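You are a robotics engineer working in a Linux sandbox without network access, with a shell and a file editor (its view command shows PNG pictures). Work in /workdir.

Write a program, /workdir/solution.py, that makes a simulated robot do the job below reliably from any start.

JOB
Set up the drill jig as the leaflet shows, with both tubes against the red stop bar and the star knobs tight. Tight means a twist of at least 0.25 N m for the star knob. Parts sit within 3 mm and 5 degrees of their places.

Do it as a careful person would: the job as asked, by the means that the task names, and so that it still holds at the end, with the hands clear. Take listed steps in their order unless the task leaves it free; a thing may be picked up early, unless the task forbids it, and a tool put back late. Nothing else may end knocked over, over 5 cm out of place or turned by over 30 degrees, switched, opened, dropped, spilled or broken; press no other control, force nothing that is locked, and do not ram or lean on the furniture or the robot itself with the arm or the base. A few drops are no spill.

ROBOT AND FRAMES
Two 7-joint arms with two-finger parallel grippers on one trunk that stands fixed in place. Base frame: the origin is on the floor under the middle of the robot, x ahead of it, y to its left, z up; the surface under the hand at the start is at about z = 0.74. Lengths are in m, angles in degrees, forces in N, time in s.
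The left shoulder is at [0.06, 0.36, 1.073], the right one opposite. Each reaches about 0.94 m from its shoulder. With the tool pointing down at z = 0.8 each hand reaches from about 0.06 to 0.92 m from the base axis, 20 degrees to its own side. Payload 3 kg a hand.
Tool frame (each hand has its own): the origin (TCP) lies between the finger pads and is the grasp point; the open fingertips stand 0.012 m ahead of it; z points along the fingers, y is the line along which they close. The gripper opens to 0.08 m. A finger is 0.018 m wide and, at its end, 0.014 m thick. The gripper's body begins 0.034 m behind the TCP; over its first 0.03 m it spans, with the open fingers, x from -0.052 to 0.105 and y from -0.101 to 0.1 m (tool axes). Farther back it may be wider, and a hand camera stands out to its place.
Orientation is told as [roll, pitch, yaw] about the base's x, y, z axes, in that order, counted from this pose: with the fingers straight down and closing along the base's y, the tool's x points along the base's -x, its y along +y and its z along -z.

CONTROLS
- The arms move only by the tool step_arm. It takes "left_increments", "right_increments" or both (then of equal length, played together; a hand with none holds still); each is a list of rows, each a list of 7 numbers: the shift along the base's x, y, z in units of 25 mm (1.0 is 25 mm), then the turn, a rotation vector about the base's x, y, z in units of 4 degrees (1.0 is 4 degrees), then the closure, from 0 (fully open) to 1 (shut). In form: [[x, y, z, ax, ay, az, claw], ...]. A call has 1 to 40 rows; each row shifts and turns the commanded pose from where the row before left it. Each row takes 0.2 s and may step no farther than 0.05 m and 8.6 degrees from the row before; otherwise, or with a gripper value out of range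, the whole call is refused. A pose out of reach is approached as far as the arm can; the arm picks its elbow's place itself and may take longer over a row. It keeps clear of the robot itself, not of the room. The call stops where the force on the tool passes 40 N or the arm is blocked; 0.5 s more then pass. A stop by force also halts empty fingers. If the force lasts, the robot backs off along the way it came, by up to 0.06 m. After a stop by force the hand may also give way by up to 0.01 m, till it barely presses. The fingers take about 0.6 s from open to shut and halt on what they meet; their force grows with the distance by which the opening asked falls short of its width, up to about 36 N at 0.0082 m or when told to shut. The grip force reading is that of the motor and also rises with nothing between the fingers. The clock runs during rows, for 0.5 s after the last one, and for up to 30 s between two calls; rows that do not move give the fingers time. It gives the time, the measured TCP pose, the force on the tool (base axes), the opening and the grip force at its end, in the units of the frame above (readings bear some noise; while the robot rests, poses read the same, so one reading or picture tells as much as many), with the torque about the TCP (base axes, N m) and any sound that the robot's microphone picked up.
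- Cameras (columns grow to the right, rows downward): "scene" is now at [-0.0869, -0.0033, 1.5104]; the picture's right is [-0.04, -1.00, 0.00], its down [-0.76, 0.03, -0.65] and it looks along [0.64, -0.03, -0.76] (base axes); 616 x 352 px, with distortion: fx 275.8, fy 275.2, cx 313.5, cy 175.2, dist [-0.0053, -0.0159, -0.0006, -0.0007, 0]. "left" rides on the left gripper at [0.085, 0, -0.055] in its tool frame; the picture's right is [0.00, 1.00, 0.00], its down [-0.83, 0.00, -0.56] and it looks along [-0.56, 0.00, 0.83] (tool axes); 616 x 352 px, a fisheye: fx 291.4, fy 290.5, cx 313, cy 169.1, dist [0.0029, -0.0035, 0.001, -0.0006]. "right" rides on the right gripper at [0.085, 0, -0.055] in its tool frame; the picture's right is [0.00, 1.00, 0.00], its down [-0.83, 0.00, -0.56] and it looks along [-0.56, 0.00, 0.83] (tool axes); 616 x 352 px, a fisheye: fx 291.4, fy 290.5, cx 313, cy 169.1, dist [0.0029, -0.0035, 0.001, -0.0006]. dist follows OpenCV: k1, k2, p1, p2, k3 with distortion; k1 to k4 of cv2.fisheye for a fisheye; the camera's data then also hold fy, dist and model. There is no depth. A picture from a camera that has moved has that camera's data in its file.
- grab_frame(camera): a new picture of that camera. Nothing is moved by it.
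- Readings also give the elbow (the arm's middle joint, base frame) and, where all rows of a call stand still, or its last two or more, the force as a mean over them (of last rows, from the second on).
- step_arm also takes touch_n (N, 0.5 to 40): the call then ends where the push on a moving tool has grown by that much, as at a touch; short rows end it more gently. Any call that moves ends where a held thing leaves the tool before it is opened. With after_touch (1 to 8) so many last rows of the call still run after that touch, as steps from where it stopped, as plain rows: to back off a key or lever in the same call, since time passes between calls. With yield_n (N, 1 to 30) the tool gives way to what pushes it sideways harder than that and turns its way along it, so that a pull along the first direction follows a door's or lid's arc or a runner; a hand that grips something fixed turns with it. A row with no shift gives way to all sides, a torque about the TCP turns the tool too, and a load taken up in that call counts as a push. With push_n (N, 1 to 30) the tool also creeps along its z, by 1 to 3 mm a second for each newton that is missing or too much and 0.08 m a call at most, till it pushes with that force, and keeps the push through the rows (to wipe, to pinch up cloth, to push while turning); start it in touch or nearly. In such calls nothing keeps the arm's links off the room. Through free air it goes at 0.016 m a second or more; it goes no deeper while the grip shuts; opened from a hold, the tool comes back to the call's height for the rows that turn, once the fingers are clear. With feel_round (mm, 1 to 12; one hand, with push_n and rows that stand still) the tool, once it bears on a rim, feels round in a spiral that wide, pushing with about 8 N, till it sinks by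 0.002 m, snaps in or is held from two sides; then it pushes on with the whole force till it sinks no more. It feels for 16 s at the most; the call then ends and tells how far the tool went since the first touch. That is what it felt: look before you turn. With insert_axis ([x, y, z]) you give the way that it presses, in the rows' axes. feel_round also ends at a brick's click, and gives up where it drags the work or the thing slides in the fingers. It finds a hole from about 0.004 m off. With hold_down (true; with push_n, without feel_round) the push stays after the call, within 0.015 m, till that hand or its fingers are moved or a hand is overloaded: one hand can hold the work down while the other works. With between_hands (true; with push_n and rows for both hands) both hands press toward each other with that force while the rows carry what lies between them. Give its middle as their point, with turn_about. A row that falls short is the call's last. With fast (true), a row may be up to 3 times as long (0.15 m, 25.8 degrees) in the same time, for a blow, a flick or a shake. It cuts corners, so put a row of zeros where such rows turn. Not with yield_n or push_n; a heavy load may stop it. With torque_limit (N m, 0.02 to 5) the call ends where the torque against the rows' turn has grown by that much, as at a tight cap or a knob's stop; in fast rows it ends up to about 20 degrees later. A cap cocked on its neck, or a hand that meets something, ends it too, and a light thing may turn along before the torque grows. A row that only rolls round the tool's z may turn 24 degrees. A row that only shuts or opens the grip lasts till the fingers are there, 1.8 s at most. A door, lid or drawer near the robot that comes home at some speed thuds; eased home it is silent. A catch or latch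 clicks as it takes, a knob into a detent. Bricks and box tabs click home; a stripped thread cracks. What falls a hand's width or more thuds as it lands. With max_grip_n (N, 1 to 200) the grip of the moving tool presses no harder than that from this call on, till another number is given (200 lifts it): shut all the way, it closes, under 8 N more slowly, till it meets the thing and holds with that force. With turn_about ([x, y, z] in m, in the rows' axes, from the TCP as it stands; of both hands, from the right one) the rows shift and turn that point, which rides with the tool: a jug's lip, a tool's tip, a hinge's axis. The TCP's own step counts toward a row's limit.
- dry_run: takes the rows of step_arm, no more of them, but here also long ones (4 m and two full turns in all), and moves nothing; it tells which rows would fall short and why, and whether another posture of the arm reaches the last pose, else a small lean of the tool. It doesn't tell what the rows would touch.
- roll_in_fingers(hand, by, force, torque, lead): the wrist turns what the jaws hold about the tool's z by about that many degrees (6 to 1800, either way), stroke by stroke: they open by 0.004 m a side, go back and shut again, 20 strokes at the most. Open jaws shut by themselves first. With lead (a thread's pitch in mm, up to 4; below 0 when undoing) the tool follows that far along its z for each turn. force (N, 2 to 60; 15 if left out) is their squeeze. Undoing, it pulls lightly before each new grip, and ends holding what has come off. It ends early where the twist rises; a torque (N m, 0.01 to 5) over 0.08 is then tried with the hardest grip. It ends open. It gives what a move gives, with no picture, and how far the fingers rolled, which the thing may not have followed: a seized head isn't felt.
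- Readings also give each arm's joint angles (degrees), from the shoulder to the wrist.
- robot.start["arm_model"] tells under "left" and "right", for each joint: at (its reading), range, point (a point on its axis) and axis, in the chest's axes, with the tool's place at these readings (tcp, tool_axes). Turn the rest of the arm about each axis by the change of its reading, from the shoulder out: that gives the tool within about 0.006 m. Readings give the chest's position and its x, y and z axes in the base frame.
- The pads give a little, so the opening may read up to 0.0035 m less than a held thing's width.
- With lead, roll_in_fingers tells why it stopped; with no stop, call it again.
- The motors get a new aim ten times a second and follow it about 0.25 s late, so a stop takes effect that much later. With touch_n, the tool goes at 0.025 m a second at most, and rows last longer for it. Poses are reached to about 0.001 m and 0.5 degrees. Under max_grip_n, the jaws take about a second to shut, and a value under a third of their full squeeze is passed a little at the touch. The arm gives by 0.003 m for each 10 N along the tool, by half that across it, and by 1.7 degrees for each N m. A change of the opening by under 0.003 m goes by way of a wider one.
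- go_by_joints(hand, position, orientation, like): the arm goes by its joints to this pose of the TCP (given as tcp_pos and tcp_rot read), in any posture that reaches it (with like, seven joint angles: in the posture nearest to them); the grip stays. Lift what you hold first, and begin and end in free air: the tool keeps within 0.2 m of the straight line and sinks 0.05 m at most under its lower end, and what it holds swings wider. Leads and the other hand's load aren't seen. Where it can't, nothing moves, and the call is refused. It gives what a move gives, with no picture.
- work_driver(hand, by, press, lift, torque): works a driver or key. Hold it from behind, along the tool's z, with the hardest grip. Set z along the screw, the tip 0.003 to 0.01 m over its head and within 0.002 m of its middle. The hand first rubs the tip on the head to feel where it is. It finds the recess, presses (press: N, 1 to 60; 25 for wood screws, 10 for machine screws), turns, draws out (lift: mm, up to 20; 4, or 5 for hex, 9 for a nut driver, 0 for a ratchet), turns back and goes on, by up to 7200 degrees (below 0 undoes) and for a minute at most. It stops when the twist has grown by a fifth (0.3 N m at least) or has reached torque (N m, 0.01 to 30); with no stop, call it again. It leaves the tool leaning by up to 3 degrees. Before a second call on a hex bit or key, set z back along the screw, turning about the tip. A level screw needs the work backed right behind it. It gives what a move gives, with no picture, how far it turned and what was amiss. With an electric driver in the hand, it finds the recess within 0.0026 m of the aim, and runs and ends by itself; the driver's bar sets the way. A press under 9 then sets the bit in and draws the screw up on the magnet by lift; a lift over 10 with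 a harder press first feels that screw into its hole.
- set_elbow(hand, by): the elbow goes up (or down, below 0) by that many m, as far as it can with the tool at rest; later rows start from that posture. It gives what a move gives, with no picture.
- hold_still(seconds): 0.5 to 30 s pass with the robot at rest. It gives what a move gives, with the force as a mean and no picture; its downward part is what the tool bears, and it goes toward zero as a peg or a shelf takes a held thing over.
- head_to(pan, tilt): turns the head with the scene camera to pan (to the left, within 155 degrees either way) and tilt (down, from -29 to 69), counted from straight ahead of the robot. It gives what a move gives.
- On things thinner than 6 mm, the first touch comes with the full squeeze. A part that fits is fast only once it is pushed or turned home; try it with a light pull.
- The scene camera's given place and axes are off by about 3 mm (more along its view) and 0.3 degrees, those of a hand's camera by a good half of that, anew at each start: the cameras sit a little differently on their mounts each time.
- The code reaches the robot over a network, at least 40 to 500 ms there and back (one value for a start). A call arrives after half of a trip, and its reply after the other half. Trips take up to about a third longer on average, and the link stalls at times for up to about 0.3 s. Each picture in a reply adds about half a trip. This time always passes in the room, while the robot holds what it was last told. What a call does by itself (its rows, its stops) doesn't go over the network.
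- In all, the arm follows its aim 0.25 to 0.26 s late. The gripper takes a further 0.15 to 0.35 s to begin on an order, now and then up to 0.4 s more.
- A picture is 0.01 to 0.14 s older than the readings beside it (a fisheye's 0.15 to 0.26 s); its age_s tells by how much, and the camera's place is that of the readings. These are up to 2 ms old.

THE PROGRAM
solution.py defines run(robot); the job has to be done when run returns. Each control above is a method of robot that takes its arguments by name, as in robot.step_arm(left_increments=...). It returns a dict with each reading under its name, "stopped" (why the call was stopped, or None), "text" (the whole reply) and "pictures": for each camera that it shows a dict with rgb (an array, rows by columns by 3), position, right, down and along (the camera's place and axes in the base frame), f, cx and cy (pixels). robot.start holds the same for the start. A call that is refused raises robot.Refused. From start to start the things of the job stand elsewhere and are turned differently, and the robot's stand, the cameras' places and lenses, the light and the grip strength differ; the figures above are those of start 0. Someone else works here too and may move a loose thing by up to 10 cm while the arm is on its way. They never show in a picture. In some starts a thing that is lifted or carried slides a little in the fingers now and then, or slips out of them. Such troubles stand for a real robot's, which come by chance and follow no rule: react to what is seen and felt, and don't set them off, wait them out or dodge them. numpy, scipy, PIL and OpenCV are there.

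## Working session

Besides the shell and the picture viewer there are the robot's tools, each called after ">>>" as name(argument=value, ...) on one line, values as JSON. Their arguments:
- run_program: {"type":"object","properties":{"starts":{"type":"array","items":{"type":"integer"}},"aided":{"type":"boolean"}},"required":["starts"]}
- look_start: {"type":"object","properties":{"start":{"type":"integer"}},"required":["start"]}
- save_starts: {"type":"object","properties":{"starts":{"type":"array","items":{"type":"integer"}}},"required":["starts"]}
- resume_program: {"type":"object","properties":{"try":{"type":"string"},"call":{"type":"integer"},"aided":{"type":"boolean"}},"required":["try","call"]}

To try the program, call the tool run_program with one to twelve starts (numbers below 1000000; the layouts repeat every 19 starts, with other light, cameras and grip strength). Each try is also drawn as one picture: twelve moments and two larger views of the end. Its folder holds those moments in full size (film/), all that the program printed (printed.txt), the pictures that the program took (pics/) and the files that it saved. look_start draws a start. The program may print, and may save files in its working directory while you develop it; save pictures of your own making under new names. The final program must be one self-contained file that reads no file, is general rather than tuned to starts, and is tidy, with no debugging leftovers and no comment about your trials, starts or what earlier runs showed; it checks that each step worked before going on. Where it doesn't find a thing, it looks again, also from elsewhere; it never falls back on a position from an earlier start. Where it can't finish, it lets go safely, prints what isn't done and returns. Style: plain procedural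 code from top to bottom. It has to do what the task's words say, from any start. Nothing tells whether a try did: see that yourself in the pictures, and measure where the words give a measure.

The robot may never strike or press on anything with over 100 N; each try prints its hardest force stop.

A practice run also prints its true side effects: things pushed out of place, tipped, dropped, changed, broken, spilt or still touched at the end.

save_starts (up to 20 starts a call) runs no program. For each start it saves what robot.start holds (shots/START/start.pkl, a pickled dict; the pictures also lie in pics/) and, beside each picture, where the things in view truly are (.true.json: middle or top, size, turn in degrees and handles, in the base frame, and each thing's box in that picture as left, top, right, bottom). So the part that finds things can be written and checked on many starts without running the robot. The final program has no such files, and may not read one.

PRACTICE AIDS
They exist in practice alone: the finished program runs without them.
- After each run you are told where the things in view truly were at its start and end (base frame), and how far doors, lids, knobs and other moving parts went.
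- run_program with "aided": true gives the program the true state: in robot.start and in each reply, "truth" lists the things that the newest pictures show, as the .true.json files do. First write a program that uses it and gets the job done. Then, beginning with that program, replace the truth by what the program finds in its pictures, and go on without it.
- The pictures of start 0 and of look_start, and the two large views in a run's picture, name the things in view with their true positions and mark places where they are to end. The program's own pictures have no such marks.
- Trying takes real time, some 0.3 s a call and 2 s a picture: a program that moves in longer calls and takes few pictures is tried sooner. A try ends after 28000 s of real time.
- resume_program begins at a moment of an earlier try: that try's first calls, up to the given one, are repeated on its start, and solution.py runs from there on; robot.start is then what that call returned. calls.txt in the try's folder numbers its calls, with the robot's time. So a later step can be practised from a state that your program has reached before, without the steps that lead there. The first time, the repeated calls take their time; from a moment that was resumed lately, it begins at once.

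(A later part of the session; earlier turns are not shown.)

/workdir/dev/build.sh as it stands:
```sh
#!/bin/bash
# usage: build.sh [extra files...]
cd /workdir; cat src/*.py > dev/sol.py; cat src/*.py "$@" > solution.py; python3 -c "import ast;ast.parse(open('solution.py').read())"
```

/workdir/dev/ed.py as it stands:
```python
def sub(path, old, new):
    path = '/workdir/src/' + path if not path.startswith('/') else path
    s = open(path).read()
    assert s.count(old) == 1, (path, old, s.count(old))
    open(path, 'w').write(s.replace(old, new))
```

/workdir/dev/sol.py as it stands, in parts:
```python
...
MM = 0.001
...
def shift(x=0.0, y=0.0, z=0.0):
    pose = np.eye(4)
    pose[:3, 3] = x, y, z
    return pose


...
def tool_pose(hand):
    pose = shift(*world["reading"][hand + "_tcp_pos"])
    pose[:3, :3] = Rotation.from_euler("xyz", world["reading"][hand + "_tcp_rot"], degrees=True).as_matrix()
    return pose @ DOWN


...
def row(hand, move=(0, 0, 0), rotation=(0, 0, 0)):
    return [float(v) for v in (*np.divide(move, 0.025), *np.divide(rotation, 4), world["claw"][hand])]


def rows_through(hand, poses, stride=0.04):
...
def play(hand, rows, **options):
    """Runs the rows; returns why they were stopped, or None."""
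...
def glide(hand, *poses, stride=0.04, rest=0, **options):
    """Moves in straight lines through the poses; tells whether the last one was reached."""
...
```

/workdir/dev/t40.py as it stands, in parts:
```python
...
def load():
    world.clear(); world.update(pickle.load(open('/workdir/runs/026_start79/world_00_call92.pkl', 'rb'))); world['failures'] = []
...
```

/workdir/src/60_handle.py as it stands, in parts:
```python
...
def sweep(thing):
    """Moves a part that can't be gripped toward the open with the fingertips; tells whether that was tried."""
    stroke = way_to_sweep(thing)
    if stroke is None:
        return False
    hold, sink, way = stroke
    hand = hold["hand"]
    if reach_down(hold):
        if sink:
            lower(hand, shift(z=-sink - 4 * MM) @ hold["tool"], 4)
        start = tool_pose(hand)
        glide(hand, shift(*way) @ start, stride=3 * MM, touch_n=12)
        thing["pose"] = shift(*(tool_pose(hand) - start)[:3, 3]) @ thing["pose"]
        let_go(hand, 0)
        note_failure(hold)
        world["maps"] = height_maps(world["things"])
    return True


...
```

```bash
cd /workdir; sed -n '335,430p' runs/029_start97/log.txt | cut -c1-200 | grep -v "^ *\[[0-9]* [0-9]*s\]     " | head -70
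```

```text
   [928 2486s] step_arm {'touch_n': 4} LP[-112.3, 237.1, 39.9][-35, 55, 90] F[0.1, 0.6, 0.3] op44.9 g38 STOP stopped in row 9 (left hand): touch 
  [928 2486s] set_down  -> {left c5.0 w44/52 P[656.8, 237.6, 796.7][-34, 55, 91]} 
  [932 2490s] refit stop bar 1 moved [-1.1  1.1  0. ] [ 0.   0.  -0.7] score 0.84 P[679.0, 241.9, 801.7][109, 0, -61]
 [932 2490s] move_part  -> True 
 [932 2490s] plan  -> (7.16, stop bar:looseP[679.0, 241.9, 801.7][109, 0, -61], {left c4.4 w16/36 P[640.0, 220.0, 789.9][0, 64, -151]}, {left c2.8 w16/23 P[766.8, 108.7, 802.3][0, -45, 0]}, True) 
 [932 2490s] move_part 
   [936 2501s] refit stop bar 1 moved [ 0.6 -1.5 -0. ] [-0.  -0.   0.2] score 0.97 P[679.6, 240.4, 801.7][109, 0, -60]
   [940 2514s] step_arm {'touch_n': 5} LP[-128.7, 217.7, 32.5][0, 64, -150] F[-0.6, 0.9, -0.5] op36.3 g0  
  [944 2519s] pick_up  -> P[30.5, -0.0, 35.0][135, 0, -90] 
   [945 2519s] TRUE in hand stop bar [0.6 0.7 0.5] tilt 109 yaw -60.0 op15.8
   [947 2527s] carry  -> True 
   [948 2527s] TRUE in hand stop bar [ 0.5 -0.2  0.8] tilt 0 yaw 90.0 op15.8
   [952 2532s] step_arm {'touch_n': 6} LP[-3.0, 108.5, 57.2][0, -45, 0] F[0.2, 0.3, -2.8] op15.8 g38 STOP stopped in row 4 (left hand): touch 
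   [953 2535s] step_arm {'push_n': 15} LP[-3.2, 108.6, 47.0][0, -45, 0] F[-2.1, 2.0, 12.6] op15.8 g38  
  [953 2535s] put_in_place  -> True 
  [958 2540s] refit stop bar 1 moved [-0.5 -0.  -0. ] [0.  0.  0.1] score 1.04 P[769.5, 108.7, 756.2][0, 0, -90]
 [958 2540s] move_part  -> True 
[958 2540s] do_step  -> True cpu691
[958 2540s] do_step ((tube, 34, 1.2, 34.2, 0))
 [958 2540s] plan  -> (2.57, tube:looseP[850.4, -299.8, 770.0][1, 0, 0], {right c1.7 w25/45 P[849.4, -299.9, 777.4][-8, -1, 90]}, {right c0.9 w25/32 P[801.6, 1.4, 797.4][-18, 0, 90]}, True) cpu4
 [958 2540s] move_part 
   [963 2555s] refit tube 1 moved [-0.5  0.2 -0. ] [-0.  -0.  -0.4] score 0.83 P[849.9, -299.7, 770.0][1, 0, 0]
   [968 2569s] step_arm {'touch_n': 5} RP[79.9, -300.4, 22.4][-8, -1, 90] F[0.7, 0.6, -0.4] op45.0 g0  
  [971 2574s] pick_up  -> P[0.3, 0.0, 8.1][-180, 0, -90] 
   [972 2574s] TRUE in hand tube [ 0.2 -0.2 -0.6] tilt 0 yaw -90.0 op24.6
    [973 2574s] dry_run: {'stopped': None, 'text': 'right hand would fall short: row 8, 9, 11, 13 (row 8: the arm is stretched; short by 0.022 m 
    [974 2574s] dry_run: {'stopped': None, 'text': 'right hand would fall short: row 6, 7, 8, 9, 10, 11, 13 (row 6: the arm is stretched; short b
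    [975 2574s] dry_run: {'stopped': None, 'text': 'right hand would fall short: row 10, 12 (row 10: the arm is stretched; short by 0.015 m and 0
    [980 2586s] DROPPED at row 12 RP[54.1, -50.0, 118.0][-19, -10, 92] F[0.0, 0.1, -0.6] op0.0 g29
   [980 2586s] carry  -> False 
  [980 2586s] put_in_place  -> False 
 [982 2589s] move_part  -> False 
 [982 2589s] find_again (tube:looseP[826.7, -48.7, 866.4][10, -19, -1], P[803.9, 1.4, 790.3][0, 0, 0])
  [995 2610s] refit tube 3 moved [-1.  -1.6  1.6] [-0.   0.  -0.2] score 0.34 P[802.9, -0.2, 791.9][0, 0, 0]
  [995 2610s] hunt tube TRUE [202, -33, -4] tilt 8 | 0.16/2.6/1
  [1007 2638s] hunt close tube TRUE [202, -33, -4] tilt 8 | 0.32/1.1/6
  [1007 2638s] take_stock 
  [1050 2697s] take_stock  -> None cpu23
  [1050 2697s] missing {}
 [1050 2697s] find_again  -> True cpu31
 [1050 2697s] plan  -> (1.37, tube:looseP[789.5, -299.5, 771.4][0, 0, 0], {right c0.5 w25/45 P[789.5, -299.6, 778.9][0, 0, 90]}, {right c0.9 w25/32 P[801.6, 1.4, 797.4][-18, 0, 90]}, True) cpu5
 [1050 2697s] move_part 
   [1055 2733s] refit tube 1 moved [ 0.4 -0.6 -0. ] [-0.   0.  -0.1] score 0.81 P[790.0, -300.1, 771.4][0, 0, 0]
   [1061 2748s] step_arm {'touch_n': 5} RP[20.8, -300.5, 24.1][0, 0, 90] F[0.0, -0.1, -0.6] op44.7 g0  
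  [1062 2750s] pick_up  -> P[-0.2, 0.0, 8.6][-180, 0, -90] 
   [1063 2750s] TRUE in hand tube [-0.1  0.2  1.2] tilt 0 yaw -90.0 op24.4
    [1064 2750s] dry_run: {'stopped': None, 'text': 'right hand would fall short: row 6, 7, 8, 9, 10, 11, 12, 13 (row 6: the arm is stretched; sho
   [1066 2759s] carry  -> True 
   [1067 2759s] TRUE in hand tube [-0.6  0.3  1. ] tilt 18 yaw -90.0 op24.4
   [1069 2763s] step_arm {'touch_n': 3} RP[31.2, -4.0, 44.4][-18, 0, 90] F[0.8, -1.0, -3.2] op24.4 g38 STOP stopped in row 5 (right hand): touch 
  [1069 2763s] put_in_place  -> True 
 [1071 2765s] move_part  -> False 
 [1071 2765s] find_again (tube:looseP[803.9, 1.4, 790.3][0, -18, 0], P[803.9, 1.4, 790.3][0, 0, 0])
  [1084 2790s] refit tube 3 moved [ 0.1 -4.2  1.7] [ 0. -0. -0.] score 0.86 P[804.0, -2.8, 792.0][0, 0, 0]
 [1084 2790s] find_again  -> True 
  [1090 2808s] step_arm {'touch_n': 5} RP[33.7, -125.7, 38.9][0, 0, 90] F[-0.2, 0.7, -0.6] op0.0 g29  
  [1091 2811s] step_arm {'touch_n': 10} RP[34.4, -110.7, 38.7][0, 0, 90] F[0.2, -0.9, 0.5] op0.0 g29  
  [1092 2812s] step_arm {'touch_n': 10} RP[34.4, -109.9, 39.2][0, 0, 90] F[0.8, -1.5, 0.1] op0.0 g30  
  [1093 2813s] step_arm {'touch_n': 10} RP[34.6, -107.8, 38.9][0, 0, 90] F[1.0, -0.8, 0.9] op0.0 g29  
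 [1094 2815s] push_to_bar  -> True 
[1094 2815s] do_step  -> True cpu45
[1094 2815s] do_step ((tube, -34, 0.8, 34.2, 0))
 [1094 2815s] plan  -> None cpu13
 [1094 2815s] find_again (tube:looseP[971.6, -32.7, 753.8][0, 0, 8], P[735.9, 1.1, 790.3][0, 0, 0])
  [1107 2850s] hunt tube TRUE [202, -33, -4] tilt 8 | 0.36/0.8/0
  [1119 2876s] hunt close tube TRUE [202, -33, -4] tilt 8 | 0.32/1.0/16
  [1119 2876s] take_stock 
   [1162 2940s] hunt tube TRUE [202, -33, -4] tilt 8 | 0.27/1.7/0
   [1175 2993s] hunt close tube TRUE [202, -33, -4] tilt 8 | 0.22/0.9/6
   [1216 3054s] hunt tube TRUE [202, -33, -4] tilt 8 | 0.26/1.0/0
```

```bash
cd /workdir; sed -n '425,530p' runs/029_start95/log.txt | cut -c1-210 | head -60
```

```text
[1086 2806s] do_step ((star knob, 0, 42, 58.7, 0))
  [1091 2822s] step_arm {'touch_n': 5} RP[33.9, -125.4, 37.7][0, 0, 90] F[-0.2, 0.4, 0.7] op0.0 g20  
  [1092 2825s] step_arm {'touch_n': 10} RP[34.1, -110.4, 37.6][0, 0, 90] F[0.2, 0.1, 0.1] op0.0 g20  
  [1093 2826s] step_arm {'touch_n': 10} RP[33.2, -109.0, 37.9][0, 0, 90] F[-0.1, -0.2, 0.5] op0.0 g20  
  [1094 2828s] step_arm {'touch_n': 10} RP[33.2, -108.4, 36.8][0, 0, 90] F[0.6, -0.4, 0.2] op0.0 g20  
  [1095 2829s] step_arm {'touch_n': 10} RP[33.3, -108.3, 37.9][0, 0, 90] F[-0.4, 0.0, -0.6] op0.0 g20  
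  [1096 2831s] step_arm {'touch_n': 10} RP[34.2, -108.1, 37.7][0, 0, 90] F[-1.0, -2.5, 0.4] op0.0 g20  
 [1097 2833s] push_to_bar  -> True 
  [1105 2851s] step_arm {'touch_n': 5} RP[-35.1, -125.7, 39.3][0, 0, 90] F[-0.2, -0.4, 0.9] op0.0 g20  
  [1108 2856s] step_arm {'touch_n': 10} RP[-33.7, -111.1, 38.7][0, 0, 90] F[0.4, 0.1, -0.7] op0.0 g20  
  [1109 2858s] step_arm {'touch_n': 10} RP[-33.5, -110.0, 37.4][0, 0, 90] F[0.4, 0.4, -1.0] op0.0 g20  
  [1110 2859s] step_arm {'touch_n': 10} RP[-33.3, -108.7, 37.7][0, 0, 90] F[-0.4, 0.0, 0.2] op0.0 g20  
  [1111 2860s] step_arm {'touch_n': 10} RP[-33.3, -108.8, 37.7][0, 0, 90] F[0.2, 0.0, 0.3] op0.0 g20  
  [1112 2862s] step_arm {'touch_n': 10} RP[-33.3, -108.8, 37.7][0, 0, 90] F[-1.2, -0.5, -0.4] op0.0 g20  
  [1113 2864s] step_arm {'touch_n': 10} RP[-34.1, -107.9, 37.9][0, 0, 90] F[-0.1, 0.1, -0.1] op0.0 g20  
 [1114 2866s] push_to_bar  -> True 
  [1119 2876s] refit stop bar 1 moved [0.8 0.5 0. ] [0.  0.  0.1] score 1.02 P[620.5, 109.1, 756.1][0, 0, 90]
 [1119 2876s] square_up  -> True 
  [1123 2884s] refit strap 1 moved [ 1.1 -0.6  0. ] [-0.   0.   1.4] score 1.00 P[621.0, 41.5, 798.8][0, 0, 92]
 [1123 2884s] square_up  -> True 
 [1123 2884s] plan  -> (0.000984, star knob:looseP[551.9, -441.4, 740.2][0, 0, -5], {right c0.0 w35/55 P[551.9, -441.4, 775.7][0, 0, -80]}, {right c0.0 w35/42 P[619.9, 42.1, 850.3][0, 0, -45]}, True) 
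 [1123 2884s] move_part 
   [1129 2898s] refit star knob 1 moved [-0.1  1.4  0. ] [-0.   0.   0.4] score 0.85 P[551.7, -440.1, 740.2][0, 0, -4]
   [1133 2912s] step_arm {'touch_n': 5} RP[-68.8, -439.9, 20.0][0, 0, -79] F[0.4, 0.0, 0.6] op54.8 g0  
  [1134 2915s] pick_up  -> P[-0.1, 0.0, 36.1][-180, 0, -90] 
   [1135 2915s] TRUE in hand star knob [-1.  -0.2 -0.7] tilt 0 yaw -125.0 op35.1
    [1140 2926s] DROPPED at row 10 RP[6.8, -385.6, 107.1][0, -18, -65] F[0.1, 0.1, 0.0] op0.1 g19
   [1140 2926s] carry  -> False 
  [1140 2926s] put_in_place  -> False 
 [1142 2929s] move_part  -> False 
 [1142 2929s] find_again (star knob:looseP[632.8, -395.7, 829.1][18, 0, -155], P[619.9, 42.1, 814.8][0, 0, 0])
  [1155 2956s] hunt star knob TRUE [-92, -480, 2] tilt 90 | 0.60/1.3/90L  0.26/234.2/68  0.25/189.7/134L
  [1167 2990s] hunt close star knob TRUE [-92, -480, 2] tilt 90 | 0.55/0.9/90L
 [1167 2990s] find_again  -> True cpu11
  [1171 3006s] step_arm {'touch_n': 5} RP[34.4, -126.1, 37.7][0, 0, 90] F[0.4, 0.3, -0.9] op0.0 g21  
  [1172 3009s] step_arm {'touch_n': 10} RP[33.8, -111.2, 38.1][0, 0, 90] F[-0.7, -0.9, 0.1] op0.0 g21  
  [1173 3010s] step_arm {'touch_n': 10} RP[33.8, -109.0, 37.8][0, 0, 90] F[-0.7, -0.1, 0.3] op0.0 g20  
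  [1174 3012s] step_arm {'touch_n': 10} RP[33.9, -108.5, 37.9][0, 0, 90] F[0.4, -0.9, 0.0] op0.0 g20  
  [1175 3014s] step_arm {'touch_n': 10} RP[34.1, -108.1, 37.8][0, 0, 90] F[0.2, -0.9, 0.9] op0.0 g20  
 [1176 3016s] push_to_bar  -> True 
  [1184 3034s] step_arm {'touch_n': 5} RP[-34.6, -124.8, 40.1][0, 0, 90] F[0.3, -0.3, 0.1] op0.0 g20  
  [1188 3040s] step_arm {'touch_n': 10} RP[-34.1, -110.8, 37.4][0, 0, 90] F[0.3, -0.9, -0.3] op0.0 g20  
  [1189 3042s] step_arm {'touch_n': 10} RP[-33.6, -109.9, 37.6][0, 0, 90] F[0.6, 0.3, 0.1] op0.0 g21  
  [1190 3043s] step_arm {'touch_n': 10} RP[-33.7, -108.5, 37.2][0, 0, 90] F[0.3, -0.1, 0.9] op0.0 g20  
  [1191 3045s] step_arm {'touch_n': 10} RP[-33.7, -108.6, 37.2][0, 0, 90] F[0.5, 0.0, -1.2] op0.0 g20  
  [1192 3046s] step_arm {'touch_n': 10} RP[-33.7, -108.6, 37.2][0, 0, 90] F[0.2, 0.2, 1.1] op0.0 g21  
  [1193 3048s] step_arm {'touch_n': 10} RP[-33.6, -107.9, 37.4][0, 0, 90] F[0.9, -0.9, 0.1] op0.0 g20  
 [1194 3050s] push_to_bar  -> True 
  [1199 3059s] refit stop bar 1 moved [0.4 0.5 0. ] [-0.  0. -0.] score 1.01 P[620.2, 109.2, 756.1][0, 0, 90]
 [1199 3059s] square_up  -> True 
  [1203 3066s] refit strap 1 moved [ 1.  -0.6  0. ] [-0.   0.   1.4] score 1.00 P[620.9, 41.6, 798.8][0, 0, 92]
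 [1203 3066s] square_up  -> True 
 [1203 3066s] plan  -> (0.233, star knob:looseP[437.9, -248.4, 740.2][0, 0, 0], {right c0.2 w35/55 P[437.9, -248.4, 775.7][0, 0, -165]}, {right c0.0 w35/42 P[619.9, 42.1, 850.3][0, 0, -45]}, True) 
 [1203 3066s] move_part 
   [1209 3081s] refit star knob 1 moved [0.9 0.1 0. ] [-0.   0.   1.1] score 0.80 P[438.7, -248.3, 740.2][0, 0, 1]
   [1216 3099s] step_arm {'touch_n': 5} RP[-181.1, -249.4, 20.6][0, 0, -164] F[0.0, -0.3, 0.1] op54.7 g0  
  [1218 3103s] pick_up  -> P[0.2, 0.0, 35.6][-180, 0, -90] 
   [1219 3103s] TRUE in hand star knob [-0.6 -0.4 -0.2] tilt 0 yaw 121.0 op35.1
    [1220 3103s] dry_run: {'stopped': None, 'text': 'right hand would fall short: row 19, 20, 21, 22, 23, 24, 25 (row 19: joint 7 at its end (1 is
    [1221 3103s] dry_run: {'stopped': None, 'text': 'right hand would fall short: row 19, 20, 21, 22, 23, 24, 25 (row 19: joint 7 at its end (1 is
```

```bash
cd /workdir; sed -n '486,530p' runs/029_start95/log.txt | cut -c1-210 | grep -v "touch_n': 10"; cat src/40_setup.py
```

```text
   [1225 3119s] TRUE in hand star knob [-0.9 -0.3  0.1] tilt 0 yaw -120.0 op35.1
   [1228 3126s] step_arm {'touch_n': 4} RP[-0.4, 42.2, 102.5][0, 0, -45] F[-0.1, -0.3, 0.3] op35.1 g25 STOP stopped in row 4 (right hand): touch 
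   [1229 3189s] roll_in_fingers  RP[0.1, 42.4, 99.0][-1, 1, -86] F[-0.4, 0.1, 0.6] op54.2 g0  {'fingers rolled': 940.0, 'strokes': 6}
   [1230 3255s] roll_in_fingers  RP[0.3, 41.4, 95.8][0, 1, -87] F[0.9, 0.3, -0.5] op54.2 g0  {'fingers rolled': 900.0, 'strokes': 6}
   [1231 3315s] roll_in_fingers  RP[0.2, 41.3, 93.4][0, -1, 112] F[0.2, -0.4, 0.1] op54.2 g0 STOP the twist at the wrist rose to the torque asked for {'fingers rolled': 414.0, 'strokes': 6}
  [1231 3315s] put_in_place  -> True 
  [1235 3321s] refit star knob 1 moved [-0.6 -0.6  0. ] [-0.   0.  52.1] score 0.71 P[619.3, 41.5, 814.8][0, 0, -83]
 [1235 3321s] move_part  -> True 
  [1242 3342s] step_arm {'touch_n': 5} LP[1.4, 42.3, 95.0][0, 0, -30] F[-0.5, -0.2, -0.9] op54.8 g0  
  [1245 3359s] roll_in_fingers  LP[0.2, 41.9, 94.2][0, 0, -40] F[0.0, 0.6, 0.7] op54.5 g0 STOP the twist at the wrist rose to the torque asked for {'fingers rolled': 2.0, 'strokes': 2}
 [1246 3361s] try_tightness  -> True 
[1246 3361s] do_step  -> True cpu18
[1246 3361s] do_step ((star knob, 0, -42, 58.7, 0))
  [1251 3369s] refit strap 1 moved [-0.7  0.1 -0. ] [ 0.   0.  -1.5] score 0.97 P[619.4, -41.8, 798.9][0, 0, 89]
 [1251 3369s] square_up  -> True 
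 [1251 3369s] plan  -> (14.9, star knob:looseP[525.8, -498.3, 759.1][-93, 75, -14], {right c2.9 w35/55 P[533.2, -460.8, 761.7][0, 46, 79]}, {right c6.0 w35/42 P[479.8, -139.6, 778.3][0, -45, -45]}, False) cpu4
 [1251 3369s] move_part 
   [1256 3385s] refit star knob 1 moved [0.1 0.3 0. ] [-0.  -0.  -0.2] score 0.60 P[525.9, -498.0, 759.1][-93, 75, -14]
   [1261 3401s] step_arm {'touch_n': 5} RP[-88.0, -460.0, 6.5][0, 46, 79] F[0.5, 1.0, 0.6] op55.3 g0  
  [1262 3404s] pick_up  -> P[24.4, -0.0, 30.1][135, 0, -90] 
   [1263 3404s] TRUE in hand star knob [-0.2  0.2  0.4] tilt 90 yaw -12.0 op35.1
    [1266 3411s] SOUND {'heard': 'thud'}
    [1268 3414s] DROPPED at row 2 RP[-76.8, -419.6, 95.0][5, 54, 68] F[-0.2, 0.2, 0.4] op0.1 g20
   [1268 3414s] carry  -> False 
  [1268 3414s] set_down  -> {right c6.0 w35/42 P[479.8, -139.6, 778.3][0, -45, -45]} 
 [1270 3417s] move_part  -> False 
 [1270 3417s] find_again (star knob:looseP[527.1, -454.4, 852.9][-99, 3, -26], P[620.1, -41.9, 814.9][0, 0, 0])
  [1283 3442s] hunt star knob TRUE [-271, -718, -742] tilt 67 | 0.29/850.0/78L
  [1295 3480s] hunt close star knob TRUE [-271, -718, -742] tilt 67 | 
  [1295 3480s] take_stock 
   [1338 3563s] hunt star knob TRUE [-271, -718, -742] tilt 67 | 0.31/1474.8/48L  0.25/763.4/79L  0.22/1486.4/48L
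   [1349 3612s] hunt close star knob TRUE [-271, -718, -742] tilt 67 | 0.33/1475.7/47L
   [1362 3645s] hunt close star knob TRUE [-271, -718, -742] tilt 67 | 
   [1375 3684s] hunt close star knob TRUE [-271, -718, -742] tilt 67 | 
   [1418 3769s] hunt star knob TRUE [-271, -718, -742] tilt 67 | 0.21/1458.1/69L
   [1431 3833s] hunt close star knob TRUE [-271, -718, -742] tilt 67 | 
   [1478 3929s] hunt star knob TRUE [-271, -718, -742] tilt 67 | 0.47/1508.1/45L  0.43/1536.4/43L  0.35/1506.9/46L
   [1491 3997s] hunt close star knob TRUE [-271, -718, -742] tilt 67 | 
   [1503 4034s] hunt close star knob TRUE [-271, -718, -742] tilt 67 | 
   [1515 4072s] hunt close star knob TRUE [-271, -718, -742] tilt 67 | 
  [1515 4072s] take_stock  -> None cpu113
  [1515 4072s] missing {'star knob': 1}
 [1515 4072s] find_again  -> False cpu122
[1515 4072s] do_step  -> False cpu128
[1517 4084s] END
# ---------------------------------------------------------------------------- the plate and the cameras

def find_plate():
    """Finds the plate and the leaflet behind it with the head's camera, turning the head if need be."""
    for pan, tilt in ((None, None), (0, 48), (0, 60), (25, 48), (-25, 48), (0, 36)):
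        if pan is not None:
            order("head_to", pan=pan, tilt=tilt)
        pictures = [take_picture("scene")]
        world["things"] = []
        plate = find_fixture(pictures, "plate", ((0.2, -0.5), (1.0, 0.5)))
        if plate is not None:
            world["plate"] = plate
            if find_fixture(pictures, "leaflet", bench_area()) is not None:
                return True
    return False


def fit_mount(hand, pictures, plate, rise):
    """Fits the plate's pose and the camera's seat on the hand together; the plate may rise by so many mm."""
    total = np.zeros(12)
    for reach in (8, 6, 4, 3, 2, 2, 1.5):
        rows, misses, trusts = [], [], []
        for picture in pictures:
            points, gains, offset, trust = edge_equations(picture, PLATE, plate, reach, ())
            rows.append(np.c_[motion_gains(points, gains, plate[:3, 3], np.eye(3)),
                              -motion_gains(points, gains, picture["pose"][:3, 3], picture["pose"][:3, :3])])
            misses.append(offset)
            trusts.append(trust)
        step = solve(np.vstack(rows), np.concatenate(misses), np.concatenate(trusts), reach,
                     (20, 20, rise, 0.1, 0.1, 5, 3, 3, 3, 0.2, 0.2, 0.2), total)
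        total += step
        plate = moved(plate, plate[:3, 3], np.eye(3), step[:6])
        world["mount"][hand] = world["mount"][hand] @ shift(*step[6:9] * MM) @ spin(np.radians(step[9:]))
        for picture in pictures:
            picture["pose"] = picture["carrier"] @ world["mount"][hand]
    return plate


def feel_plate(hand, plate):
    """The height of the plate's face as the shut fingertips feel it, or None."""
    spots = [plate @ shift(x, y, FINGERTIP + 0.01) @ turn("z", yaw) @ DOWN for x, y, yaw in
             ((-0.045, 0, 0), (0, 0.125, 90), (0, 0.125, -90), (0, -0.125, 90), (0, -0.125, -90))]
    angles, strain = postures(hand, spots)
    strain += [np.inf if clearance(spot, 0, world["maps"]) < 8 else 0 for spot in spots]
    set_opening(hand, 0)
    height, best = None, strain.argmin()
    if np.isfinite(strain[best]) and go_to(hand, spots[best], angles[best]):
        if play(hand, [row(hand, (0, 0, -0.8 * MM))] * 24, touch_n=4):
            height = tool_pose(hand)[2, 3] - FINGERTIP
        glide(hand, shift(z=0.09) @ spots[best])
    set_opening(hand, 0.08)
    return height


def calibrate(hand):
    """Looks at the plate from all sides and feels it, to learn where it is and how the camera sits."""
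    plate, pictures = world["plate"], []
    for yaw, pitch in ((0, 25), (-90, -5), (-170, 5), (70, 15)):
        pictures += look_at(hand, plate[:3, 3], 0.245, turn("z", yaw * SIDE[hand]) @ turn("y", pitch) @ DOWN)
    if len(pictures) < 3:
        return None
    views, offsets = (pictures, np.ones(len(pictures))), grid(20, 2)
    plate = shift(*offsets[agreement(views, PLATE, plate, "grey", offsets).argmax()]) @ plate
    plate = fit_mount(hand, pictures, plate, 10)
    height = feel_plate(hand, plate)
    if height is not None and abs(height - plate[2, 3]) < 0.008:
        plate = fit_mount(hand, pictures, placed_at(plate, (*plate[:2, 3], height)), 0)
    return plate if agreement(views, PLATE, plate, "grey")[0] > 0.4 else None


def calibrate_hands():
    """Calibrates both hands' cameras, and takes the plate to lie midway between where they see it."""
    for hand, share in zip(HANDS, (1, 0.5)):
        plate = calibrate(hand)
        if plate is None:
            plate = calibrate(hand)
        if plate is None:
            return False
        before = world["plate"]
        plate = placed_at(spin(share * np.radians(turn_between(before, plate))) @ before,
                          before[:3, 3] + share * (plate - before)[:3, 3])
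        world["plate"] = world["things"][0]["pose"] = plate
        world["table"] = plate[2, 3] - PLATE_THICKNESS * MM
        world["maps"] = height_maps(world["things"])
    return True


# ---------------------------------------------------------------------------- surveying the bench

def survey(aside=0.0):
    """Pictures from above of the whole bench; aside shifts the viewpoints for a second opinion."""
    pictures = []
    for hand in sorted(HANDS, key=lambda hand: tool_pose(hand)[2, 3]):
        for x, y in ((-0.14, 0.1), (0.02, 0.13), (0.17, 0.12), (0.17, 0.38), (0.02, 0.41), (-0.14, 0.38)):
            place = np.r_[world["plate"][:2, 3] + (x + aside, (y + aside) * SIDE[hand]), world["table"]]
            pictures += look_at(hand, place, 0.3, turn("y", 25) @ DOWN)
    return pictures


def parts(state, kind=None):
    return [thing for thing in world["things"] if thing["state"] == state and kind in (None, thing["kind"])]


def without(thing):
    return [other for other in world["things"] if other is not thing]


def missing_parts():
    return {kind: count - len(parts("loose", kind) + parts("fitted", kind)) for kind, count in COUNTS.items()
            if count > len(parts("loose", kind) + parts("fitted", kind))}


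def look_round(place, distance):
    """Pictures of a place from three sides."""
    return [picture for yaw, pitch in ((80, 10), (-80, 10), (0, 20)) for picture in
            look_at("left" if place[1] > 0 else "right", place, distance, turn("z", yaw) @ turn("y", pitch) @ DOWN)]


def search(pictures, kind, area):
    """Hunts for a part, and looks at the likeliest places from close by; tells whether it was found."""
    guesses = hunt(pictures, kind, area)
    world["maps"] = height_maps(world["things"] + guesses)
    found = []
    for guess in guesses:
        if not any(part["score"] > SURE_SCORE for part in found):
            place = middle_of(kind, guess["pose"])
            close = look_round(place, LOOK_FROM.get(kind, 0.15) + 0.02)
            found += fit_fallen(close, kind, [place[:2]], [guess["pose"]])[:1] if close else [guess]
    best = max(found, key=lambda part: part["score"], default={"score": 0})
    if best["score"] > LEAST_SCORE:
        world["things"].append(dict(best, fallen=True))
    world["maps"] = height_maps(world["things"])
    return best["score"] > LEAST_SCORE


def take_stock():
    """Finds the racks and every loose part afresh, looking again from elsewhere while one is missing."""
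    pictures = []
    for aside in (0, -0.06, 0.05):
        pictures += survey(aside)
        if not pictures:
            continue
        for kind in ("small rack", "tube rack"):
            if not parts("fixed", kind):
                find_fixture(pictures, kind, bench_area())
        leaflet = parts("fixed", "leaflet")[0]
        views, _ = best_views(pictures, leaflet["pose"][:3, 3], 5)
        leaflet["pose"] = align(views, LEAFLET, leaflet["pose"], (10, 10, 0, 0, 0, 2), (10, 6, 4, 3, 2))
        world["things"] = parts("fixed") + parts("fitted")
        for kind, count in missing_parts().items():
            world["things"] += find_parts(pictures, kind, count, bench_area())
        world["maps"] = height_maps(world["things"])
        for kind, count in missing_parts().items():
            for _ in range(count):
                search(pictures, kind, bench_area())
        if not missing_parts():
            break


def find_again(thing, seat):
    """Looks for a part that isn't where it was thought to be: in its seat, round about, and then all over.

    Tells whether it was found.
    """
    known = len(world["things"])
    kind, place = thing["kind"], middle_of(thing["kind"], thing["pose"])
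    place = np.r_[min(place[0], world["plate"][0, 3] + 0.17), place[1], world["table"] + 0.02]
    pictures = look_round(place, 0.26)
    world["things"] = without(thing)
    part = pictures and length(place[:2] - seat[:2, 3]) < 0.1 and fit_at_seat(pictures, kind, seat)
    if part:
        world["things"].append(part)
    elif not (pictures and search(pictures, kind, (place[:2] - 0.2, place[:2] + 0.2))):
        world["misses"].append((kind, middle_of(kind, thing["pose"])))
        take_stock()
    return len(world["things"]) >= known
```

```bash
cd /workdir; grep -n "sweep\|hunt close\|DROPPED" runs/029_start101/log.txt | cut -c1-200 | head -50; grep -n "BINS" src/*.py | head
```

```text
36:  [119 259s] hunt close saddle TRUE [-116, 488, -2] tilt 0 | 0.83/0.1/0
106:    [234 504s] DROPPED at row 21 LP[5.5, 116.8, 125.5][-3, -1, -158] F[-1.0, -0.5, 0.2] op0.1 g32
113:  [260 573s] hunt close stop bar TRUE [4, 164, 0] tilt 114 | 0.89/1.9/114L
116:  [260 573s] way_to_sweep  -> ({left c1.5 w0/0 P[674.0, 313.8, 790.1][0, 0, 45]}, 0.007, [-0.0424, 0.0424, 0.0]) 
120: [274 612s] sweep  -> True 
123:  [299 680s] hunt close stop bar TRUE [5, 165, 0] tilt 113 | 0.90/1.9/113L  0.12/50.3/100L
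126:  [299 680s] way_to_sweep  -> ({left c2.5 w0/0 P[674.7, 314.6, 790.0][0, 0, 0]}, 0.007, [-0.0424, 0.0424, 0.0]) 
130: [308 716s] sweep  -> True 
133:  [333 788s] hunt close stop bar TRUE [4, 166, 0] tilt 113 | 0.90/1.7/112L
136:  [333 788s] way_to_sweep  -> ({left c3.3 w0/0 P[718.7, 269.7, 780.0][0, 20, 90]}, 0, [-0.046, 0.046, 0.0]) 
139: [341 818s] sweep  -> True 
142:  [366 891s] hunt close stop bar TRUE [4, 173, -8] tilt 90 | 0.99/0.6/90
145:  [366 891s] way_to_sweep  -> ({left c3.5 w0/0 P[673.5, 322.6, 774.4][0, 0, 90]}, 0.007, [-0.0563, 0.0325, 0.0]) 
149: [377 927s] sweep  -> True 
152:  [402 1001s] hunt close stop bar TRUE [-1, 177, -8] tilt 90 | 1.04/0.6/90
172:  [470 1177s] hunt close stop bar TRUE [-1, 177, -8] tilt 90 | 1.03/0.4/90
175:  [470 1177s] way_to_sweep  -> ({left c4.5 w0/0 P[667.9, 326.7, 774.4][0, 0, 180]}, 0.007, [-0.0283, 0.0283, 0.0]) 
180: [483 1215s] sweep  -> True 
183:  [508 1289s] hunt close stop bar TRUE [-4, 179, -8] tilt 90 | 1.09/0.4/90
186:  [508 1289s] way_to_sweep  -> ({left c5.5 w0/0 P[664.9, 328.5, 774.4][0, 0, -45]}, 0.007, [-0.0476, 0.0275, 0.0]) 
190: [517 1326s] sweep  -> True 
193:  [542 1402s] hunt close stop bar TRUE [-15, 185, -8] tilt 90 | 1.11/0.1/89
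196:  [542 1402s] way_to_sweep  -> ({left c4.5 w0/0 P[654.1, 334.9, 774.4][0, 0, 45]}, 0.007, [-0.0346, 0.02, 0.0]) 
200: [552 1432s] sweep  -> True 
204:  [577 1495s] hunt close stop bar TRUE [-16, 185, -8] tilt 90 | 1.12/0.4/89
207:  [577 1495s] way_to_sweep  -> ({left c5.5 w0/0 P[653.4, 335.2, 774.4][0, 0, 0]}, 0.007, [-0.0346, 0.02, 0.0]) 
211: [585 1525s] sweep  -> True 
214:  [610 1590s] hunt close stop bar TRUE [-17, 186, -8] tilt 90 | 1.11/0.6/90
234:  [678 1762s] hunt close stop bar TRUE [-17, 186, -8] tilt 90 | 1.11/0.4/89
237:  [678 1762s] way_to_sweep  -> ({left c6.5 w0/0 P[652.3, 336.0, 774.4][0, 0, -135]}, 0.007, [-0.0212, 0.0212, 0.0]) 
241: [686 1792s] sweep  -> True 
244:  [711 1867s] hunt close stop bar TRUE [-17, 187, -8] tilt 90 | 1.11/0.3/89
247:  [711 1867s] way_to_sweep  -> ({left c7.1 w0/0 P[648.9, 341.0, 776.7][0, 20, -90]}, 0.007, [-0.0177, 0.0177, 0.0]) 
251: [721 1900s] sweep  -> True 
254:  [746 1978s] hunt close stop bar TRUE [-18, 187, -8] tilt 90 | 1.11/0.3/90
257:  [746 1978s] way_to_sweep  -> ({left c9.1 w0/0 P[649.1, 341.5, 776.7][0, -20, 135]}, 0.007, [-0.0177, 0.0177, 0.0]) 
261: [754 2012s] sweep  -> True 
264:  [784 2090s] hunt close stop bar TRUE [-19, 188, -8] tilt 90 | 1.11/0.3/89
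267:  [784 2090s] way_to_sweep  -> ({left c9.8 w0/0 P[648.5, 340.4, 777.3][0, 35, -135]}, 0.007, [-0.0177, 0.0177, 0.0]) 
271: [792 2121s] sweep  -> True 
src/10_geometry.py:260:BINS_BEHIND, BINS_HEIGHT = 0.288, 0.16
src/25_room.py:21:    heights[cells_of(world["plate"][:3, 3] + BINS_BEHIND)[0]:] += BINS_HEIGHT
```

```bash
cd /workdir/dev; cp -r ../src /tmp/src_v4; python3 - <<'E'
from ed import sub
sub('../src/60_handle.py', '''        start = tool_pose(hand)
        glide(hand, shift(*way) @ start, stride=3 * MM, touch_n=12)
''', '''        start = tool_pose(hand)
        feel = {"push_n": 10, "insert_axis": [0, 0, -1]} if sink else {"touch_n": 12}
        play(hand, [row(hand)] * 3 + rows_through(hand, [shift(*way) @ start], 3 * MM), **feel)
''')
E
cat ed.py; ls ../runs/029_start101/*.pkl | grep "close_\|refit_3\|refit_4" | head -20; grep -n "SCORE" ../src/35_find.py | head; sed -n '140,152p' ../runs/029_start101/log.txt | cut -c1-220
```

```text
def sub(path, old, new):
    path = '/workdir/src/' + path if not path.startswith('/') else path
    s = open(path).read()
    assert s.count(old) == 1, (path, old, s.count(old))
    open(path, 'w').write(s.replace(old, new))
../runs/029_start101/close_119.pkl
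../runs/029_start101/close_260.pkl
../runs/029_start101/close_299.pkl
../runs/029_start101/close_333.pkl
../runs/029_start101/close_366.pkl
../runs/029_start101/close_402.pkl
../runs/029_start101/close_470.pkl
../runs/029_start101/close_508.pkl
../runs/029_start101/close_542.pkl
../runs/029_start101/close_577.pkl
../runs/029_start101/close_610.pkl
../runs/029_start101/close_678.pkl
../runs/029_start101/close_711.pkl
../runs/029_start101/close_746.pkl
../runs/029_start101/close_784.pkl
../runs/029_start101/refit_458.pkl
4:FAR_SCORE, CLOSE_SCORE, SEATED_SCORE = (dict(zip(COUNTS, scores)) for scores in (
9:FAINT_SCORE, LEAST_SCORE, SURE_SCORE = 0.1, 0.37, 0.5
218:    return distinct(kind, found, FAR_SCORE[kind])[:count]
 [341 818s] find_again (stop bar:looseP[628.1, 341.5, 766.0][-180, 67, -90], P[669.7, 258.7, 756.1][0, 0, 90])
  [354 840s] hunt stop bar TRUE [4, 173, -8] tilt 90 | 0.99/1.1/90  0.27/254.6/41L  0.14/233.5/125L
  [366 891s] hunt close stop bar TRUE [4, 173, -8] tilt 90 | 0.99/0.6/90
 [366 891s] find_again  -> True cpu32
 [366 891s] plan  -> None cpu6
  [366 891s] way_to_sweep  -> ({left c3.5 w0/0 P[673.5, 322.6, 774.4][0, 0, 90]}, 0.007, [-0.0563, 0.0325, 0.0]) 
  [372 917s] step_arm {'touch_n': 5} LP[4.7, 173.0, 18.3][0, 0, 90] F[0.1, 0.2, 0.0] op0.0 g34  
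  [375 920s] step_arm {'touch_n': 4} LP[4.2, 172.0, 12.1][0, 0, 90] F[0.1, 0.6, -0.4] op0.0 g33 STOP stopped in row 3 (left hand): touch 
  [376 926s] step_arm {'touch_n': 12} LP[-52.5, 204.3, 12.3][0, 0, 90] F[0.5, -0.7, 0.0] op0.0 g33  
 [377 927s] sweep  -> True 
 [377 927s] find_again (stop bar:looseP[617.3, 332.4, 748.4][-92, 90, 0], P[669.7, 258.7, 756.1][0, 0, 90])
  [390 949s] hunt stop bar TRUE [-1, 177, -8] tilt 90 | 1.09/0.6/90  0.18/291.5/55L
  [402 1001s] hunt close stop bar TRUE [-1, 177, -8] tilt 90 | 1.04/0.6/90
```

```bash
cd /workdir; cat src/35_find.py
```

```text
# ---------------------------------------------------------------------------- finding things

# How well a part's shape has to agree with pictures from afar, from close by, and in its seat.
FAR_SCORE, CLOSE_SCORE, SEATED_SCORE = (dict(zip(COUNTS, scores)) for scores in (
    (0.5, 0.5, 0.6, 0.52, 0.48, 0.4, 0.52),
    (0.75, 0.78, 0.7, 0.56, 0.56, 0.45, 0.5),
    (0.7, 0.75, 0.55, 0.46, 0.42, 0.42, 0.48)))
# The same for a part that has fallen: worth a closer look, worth a try, and beyond doubt.
FAINT_SCORE, LEAST_SCORE, SURE_SCORE = 0.1, 0.37, 0.5


def grid(reach, step, heights=(0,)):
    span = np.arange(-reach, reach + step / 2, step)
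    return np.array(list(itertools.product(span, span, heights))) * MM


def footprint(solids, pose, half):
    """The solids seen from above, on a square of cells round the origin."""
    cells = np.zeros((2 * half + 1,) * 2, np.float32)
    for solid in solids:
        outline = np.round((apply(pose, solid["corners"])[:, 1::-1] / CELL + half) * 8).astype(np.int32)
        cv2.fillConvexPoly(cells, cv2.convexHull(outline), 1.0, shift=3)
    return cells


def top_view(pictures, material, height, area):
    """Colour and edges of all pictures, merged on a level plane over an area (two corners)."""
    xs, ys = (np.arange(low, high, CELL, dtype=np.float32) for low, high in zip(*area))
    total, weights = np.zeros((len(xs), len(ys), 3), np.float32), np.full((len(xs), len(ys), 1), 1e-4, np.float32)
    for picture in pictures:
        eye = picture["pose"][:3, 3]
        span = 1.5 * (eye[2] - height)
        rows, columns = (slice(*np.searchsorted(v, (c - span, c + span))) for v, c in zip((xs, ys), eye))
        plane = np.stack(np.broadcast_arrays(xs[rows, None], ys[columns], height), -1)
        if min(plane.shape) < 3:
            continue
        pixels = project(picture, plane)
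        weight = (sample(picture["free"], pixels) > 0.99) * ((eye[2] - height) / np.sum((plane - eye) ** 2, -1)) ** 4
        weight = cv2.erode(weight.astype(np.float32), np.ones((3, 3)))[..., None]
        total[rows, columns] += weight * np.dstack([sample(colour_map(picture, material), pixels),
                                                    edge_map(0.5 * sample(picture["tone"], pixels))])
        weights[rows, columns] += weight
    return total / weights


def spot(pictures, form, material, height, yaws, area, count):
    """Rough poses of a shape from its outline seen from above: the best few, as (score, x, y, height, yaw)."""
    half = math.ceil(form["radius"] / CELL) + 6
    view = top_view(pictures, material, height, area)
    found = []
    for yaw in yaws:
        face = footprint(form["solids"], turn("z", yaw) @ shift(*-form["middle"]), half)
        ring = cv2.dilate(face, np.ones((9, 9))) - cv2.dilate(face, np.ones((3, 3)))
        edges = edge_map(20 * face[..., None].repeat(3, 2))
        inner, outer, *lines = (
            cv2.filter2D(view[..., layer], -1, kernel, borderType=cv2.BORDER_REPLICATE) for layer, kernel in
            ((0, face / face.sum()), (0, ring / ring.sum()), (1, edges[..., 0]), (2, edges[..., 1])))
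        score = inner * (1 - 0.7 * outer + (2 if half > 40 else 0.5) * sum(lines) / np.hypot(*edges.T).sum())
        for i, j in np.argwhere((score > 0.15) & (score >= cv2.dilate(score, np.ones((7, 7))))):
            found.append((float(score[i, j]), area[0][0] + i * CELL, area[0][1] + j * CELL, height, yaw))
    best = []
    for item in sorted(found, reverse=True):
        if len(best) < count and all(math.dist(item[1:3], other[1:3]) > 0.016 for other in best):
            best.append(item)
    return best


def best_views(pictures, place, count=3):
    """The pictures that show the place largest and free of the hand, and a weight for each."""
    around = place + np.array([(0, 0, 0), (1, 0, 0), (-1, 0, 0), (0, 1, 0), (0, -1, 0)]) * 0.015
    weights = []
    for picture in pictures:
        away = picture["pose"][:3, 3] - place
        weights.append(sample(picture["free"], project(picture, around)).mean() ** 2 * away[2] / length(away) ** 3)
    chosen = [i for i in np.argsort(weights)[::-1][:count] if weights[i] > 0.15 * max(weights)]
    return [pictures[i] for i in chosen], np.array([weights[i] for i in chosen])


def agreement(views, form, pose, material, offsets=np.zeros((1, 3)), cover=()):
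    """How well the shape, at each offset from the pose, agrees with the weighted pictures: up to about 1."""
    total, weights = np.zeros(len(offsets)), 1e-6
    for picture, weight in zip(*views):
        edge, inner, outer, share = likeness(picture, form, pose, material, offsets, cover)
        total += weight * share * (0.7 * edge + 0.45 * (inner - 0.6 * outer)) * ramp(inner, -0.1, 0.35)
        weights += weight * np.maximum(share, 0.4)
    return total / weights


def bench_area():
    middle = world["plate"][:2, 3]
    return middle - (0.25, 0.595), middle + (0.3, 0.595)


def from_edge(places):
    """How far the places lie from the bench's open edges, at its front and sides."""
    low, high = bench_area()
    return np.minimum((places[..., :2] - low).min(-1), high[1] - places[..., 1])


def overlap(kind, pose, things):
    """Whether a part at this pose would take up the same room as one of the things."""
    for thing in things:
        for (a, pose_a), (b, pose_b) in itertools.permutations(((kind, pose), (thing["kind"], thing["pose"]))):
            core = SHAPES[a]["middle"] + 0.7 * (SHAPES[a]["points"] - SHAPES[a]["middle"])
            if inside(SHAPES[b]["solids"], apply(inverse(pose_b) @ pose_a, core)).mean() > 0.12:
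                return True
    return False


def find_fixture(pictures, kind, area):
    """Finds something that stands on the bench roughly square to the robot, and adds it to the things."""
    form, material = SHAPES[kind], MATERIALS[kind]
    outline = LEAFLET_FOOT if kind == "leaflet" else form
    level = world["table"] + np.ptp(outline["solids"][0]["corners"][:, 2])
    best = (0.35, None)
    for _, x, y, _, yaw in spot(pictures, outline, material, level, range(-20, 21, 2), area, 8):
        pose = shift(x, y, world["table"] - form["corners"][:, 2].min()) @ turn("z", yaw) @ shift(*-outline["middle"][:2])
        if not overlap(kind, pose, world["things"]):
            views = best_views(pictures, pose[:3, 3], 4)
            pose = align(views[0], form, pose, (10, 10, 0, 0, 0, 3))
            best = max(best, (agreement(views, form, pose, material)[0], pose), key=lambda item: item[0])
    if best[1] is not None:
        world["things"].append({"kind": kind, "pose": best[1], "state": "fixed"})
    return best[1]


def is_floor(solid):
    return np.ptp(solid["corners"][:, :2], axis=0).min() > 0.03


def floor_heights(place):
    """The heights of the topmost level faces at the place on which something can stand."""
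    heights = {world["table"]}
    for thing in world["things"]:
        if thing["state"] == "fixed" and thing["kind"] != "leaflet":
            local = apply(inverse(thing["pose"]), np.r_[place[:2], 0])[:2]
            for solid in SHAPES[thing["kind"]]["solids"]:
                low, high = solid["corners"].min(0), solid["corners"].max(0)
                if is_floor(solid) and all((local > low[:2]) & (local < high[:2])):
                    heights.add(thing["pose"][2, 3] + high[2])
    return sorted(heights)[-2:]


def cover_near(things, place):
    """The parts close enough to the place to hide some of it."""
    return [(SHAPES[thing["kind"]], thing["pose"]) for thing in things if thing["state"] != "fixed"
            and length(thing["pose"][:2, 3] - place[:2]) < SHAPES[thing["kind"]]["radius"] + 0.04]


def fit_part(pictures, kind, material, x, y, floors, offsets):
    """The best poses of a part near a spot, for each way in which it may lie, with their scores."""
    form, cover, found = SHAPES[kind], cover_near(world["things"], (x, y)), []
    views = best_views(pictures, np.array([x, y, world["table"] + 0.015]))
    for lie, (rest, repeat, _) in enumerate(LIES[kind]):
        guesses = []
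        for floor, yaw in itertools.product(floors, range(0, repeat, 10)):
            pose = shift(x, y, floor) @ turn("z", yaw) @ rest
            scores = agreement((views[0][:2], views[1][:2]), form, pose, material, offsets, cover)
            guesses.append((scores.max(), shift(*offsets[scores.argmax()]) @ pose))
        for _, pose in sorted(guesses, key=lambda guess: -guess[0])[:2]:
            pose = align(views[0], form, pose, (4, 4, 0, 0, 0, 10), (4, 3, 2, 2), cover=cover)
            found.append((agreement(views, form, pose, material, cover=cover)[0] - 0.03 * bool(lie), pose))
    return sorted(found, key=lambda item: -item[0])


def fit_tube(pictures, x, y, z, yaw):
    """The best pose of a tube near a rough one, level or with one end raised, with its score."""
    form = SHAPES["tube"]
    views = best_views(pictures, np.array([x, y, z]), 5)
    found = []
    for slope in (0, -10, 10):
        pose = shift(x, y, z) @ turn("z", yaw) @ turn("x", slope)
        offsets = np.array(list(itertools.product(range(-6, 7, 2), range(-16, 17, 2), range(-8, 13, 4)))) * MM
        offsets = offsets @ pose[:3, :3].T
        pose = shift(*offsets[agreement(views, form, pose, "steel", offsets).argmax()]) @ pose
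        pose = align(views[0], form, pose, (5, 10, 8, 6, 0, 4), (5, 4, 3, 2, 2), pose[:3, :3])
        found.append((agreement(views, form, pose, "steel")[0], pose))
    return max(found, key=lambda item: item[0])


def misses_at(kind, pose):
    """How often such a part was not found at this place from close by."""
    return sum(what == kind and length(place - middle_of(kind, pose)) < 0.012 for what, place in world["misses"])


def coloured_spots(pictures, kind, area, things, rises=(0,)):
    """Where the colour and outline of a part show, apart from the things: best first, as (x, y, z, yaw)."""
    rest, repeat, _ = LIES[kind][0]
    heights = (0.013, 0.028) if kind == "tube" else (0.7 * SHAPES[kind]["corners"][:, 2].max(),)
    yaws = range(0, repeat, 4 if kind == "tube" else 12)
    spots = [item for height, rise in itertools.product(heights, rises) for item in
             spot(pictures, SHAPES[kind], MATERIALS[kind], world["table"] + height + rise, yaws, area, 40)]
    for _, x, y, z, yaw in sorted(spots, reverse=True):
        rough = shift(x, y, z if kind == "tube" else floor_heights((x, y))[-1]) @ turn("z", yaw) @ rest
        if not overlap(kind, rough, things):
            yield x, y, z, yaw


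def distinct(kind, found, least):
    """Parts from scored poses, best first: those that score enough, lie on the bench and have room there."""
    chosen = []
    for score, pose in sorted(((score - 0.1 * misses_at(kind, pose), pose) for score, pose in found), key=lambda item: -item[0]):
        on_bench = all((pose[:2, 3] > bench_area()[0]) & (pose[:2, 3] < bench_area()[1]))
        if score > least and on_bench and not overlap(kind, pose, world["things"] + chosen):
            chosen.append({"kind": kind, "pose": pose, "state": "loose", "score": score})
    return chosen


def find_parts(pictures, kind, count, area):
    """Up to so many more parts of a kind that lie plainly in the area."""
    offsets = grid(6, 1.5) if SHAPES[kind]["radius"] < 0.03 else grid(9, 1.8)
    spots = list(itertools.islice(coloured_spots(pictures, kind, area, world["things"]), count + 6))
    # A part hardly stands out against its rack, so the racks' places are always tried.
    spots += [(*apply(rack["pose"], np.multiply(place, MM)), heading(rack["pose"][:3, 0]))
              for rack in world["things"] for place in RACK_PLACES.get((rack["kind"], kind), ())]
    found = [fit_tube(pictures, x, y, z, yaw) if kind == "tube" else
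             fit_part(pictures, kind, MATERIALS[kind], x, y, floor_heights((x, y)), offsets)[0] for x, y, z, yaw in spots]
    return distinct(kind, found, FAR_SCORE[kind])[:count]


def best_fit(pictures, kind, poses, offsets, spread, cover):
    """The pose that fits close pictures best, beginning from each of the poses at each offset; and its score."""
    form, views = SHAPES[kind], (pictures, np.ones(len(pictures)))
    # A sheen can take the colour out of a face, so whatever isn't the bench's wood will do as well.
    materials = ("not wood", MATERIALS[kind])
    scores = np.max([[agreement(views, form, pose, material, offsets, cover) for pose in poses] for material in materials], 0)
    i, j = np.unravel_index(scores.argmax(), scores.shape)
    pose = align(pictures, form, shift(*offsets[j]) @ poses[i], spread, cover=cover)
    return pose, max(agreement(views, form, pose, material, cover=cover)[0] for material in materials)


def refit(pictures, thing):
    """A part's pose fitted afresh to close pictures, and its score. From a single one, its height is kept."""
    kind, pose = thing["kind"], thing["pose"]
    yaws = (0, -5, 5, -10, 10)
    if kind in ROUND and abs(pose[2, 2]) > 0.9:
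        yaws = range(0, LIES[kind][0][1], 10)
    spread = (3, 3, 3 * (len(pictures) > 1), 0, 0, 5 * (len(yaws) > 1))
    return best_fit(pictures, kind, [turned(kind, pose, yaw) for yaw in yaws], grid(4, 1), spread,
                    cover_near(without(thing), pose[:3, 3]))


def in_seat(kind, pose, seat):
    """Whether a part sits in its seat.

    A tube may yet be short of the bar, a knob high on its stud, and the strap that holds a bush askew.
    """
    slack = {"tube": (1, 6, 1.8), "star knob": (1, 1, 5), "black bush": (1, 1.7, 1), "brass bush": (1, 1.7, 1)}
    x, y, z = np.abs(apply(inverse(seat), pose[:3, 3])) / slack.get(kind, 1)
    axis = 2 if kind in ROUND else 1
    askew_by = angle(pose[:3, axis], seat[:3, axis])
    upright = kind == "tube" or pose[2, 2] > 0.99
    return max(math.hypot(x, y), z) < 2.5 * MM and min(askew_by, 180 - askew_by) < 5 and upright
```

```bash
cd /workdir/dev; python3 - <<'E'
import pickle
d = pickle.load(open('../runs/029_start101/close_366.pkl','rb'))
w = d['world']; w['things'].append(dict(d['found'][0], fallen=True)); w['failures'] = []
pickle.dump(w, open('/tmp/w_366.pkl','wb'))
print([(t['kind'], t['state']) for t in w['things']])
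E
cd /workdir; python3 dev/resume.py /tmp/w_366.pkl 1; head -3 runs/029_start101/calls.txt; sed -n '364,368p' runs/029_start101/calls.txt | cut -c1-150
```

```text
[('plate', 'fixed'), ('leaflet', 'fixed'), ('small rack', 'fixed'), ('tube rack', 'fixed'), ('strap', 'loose'), ('strap', 'loose'), ('tube', 'loose'), ('tube', 'loose'), ('star knob', 'loose'), ('star knob', 'loose'), ('saddle', 'fitted'), ('saddle', 'fitted'), ('saddle', 'fitted'), ('brass bush', 'loose'), ('brass bush', 'loose'), ('black bush', 'loose'), ('black bush', 'loose'), ('saddle', 'fitted'), ('stop bar', 'loose')]
resume at call 366
1 2.1 s go_by_joints
2 4.7 s go_by_joints
3 5.0 s grab_frame
364 888.6 s go_by_joints
365 890.8 s step_arm
366 891.2 s grab_frame
367 903.7 s step_arm
368 904.6 s dry_run
```

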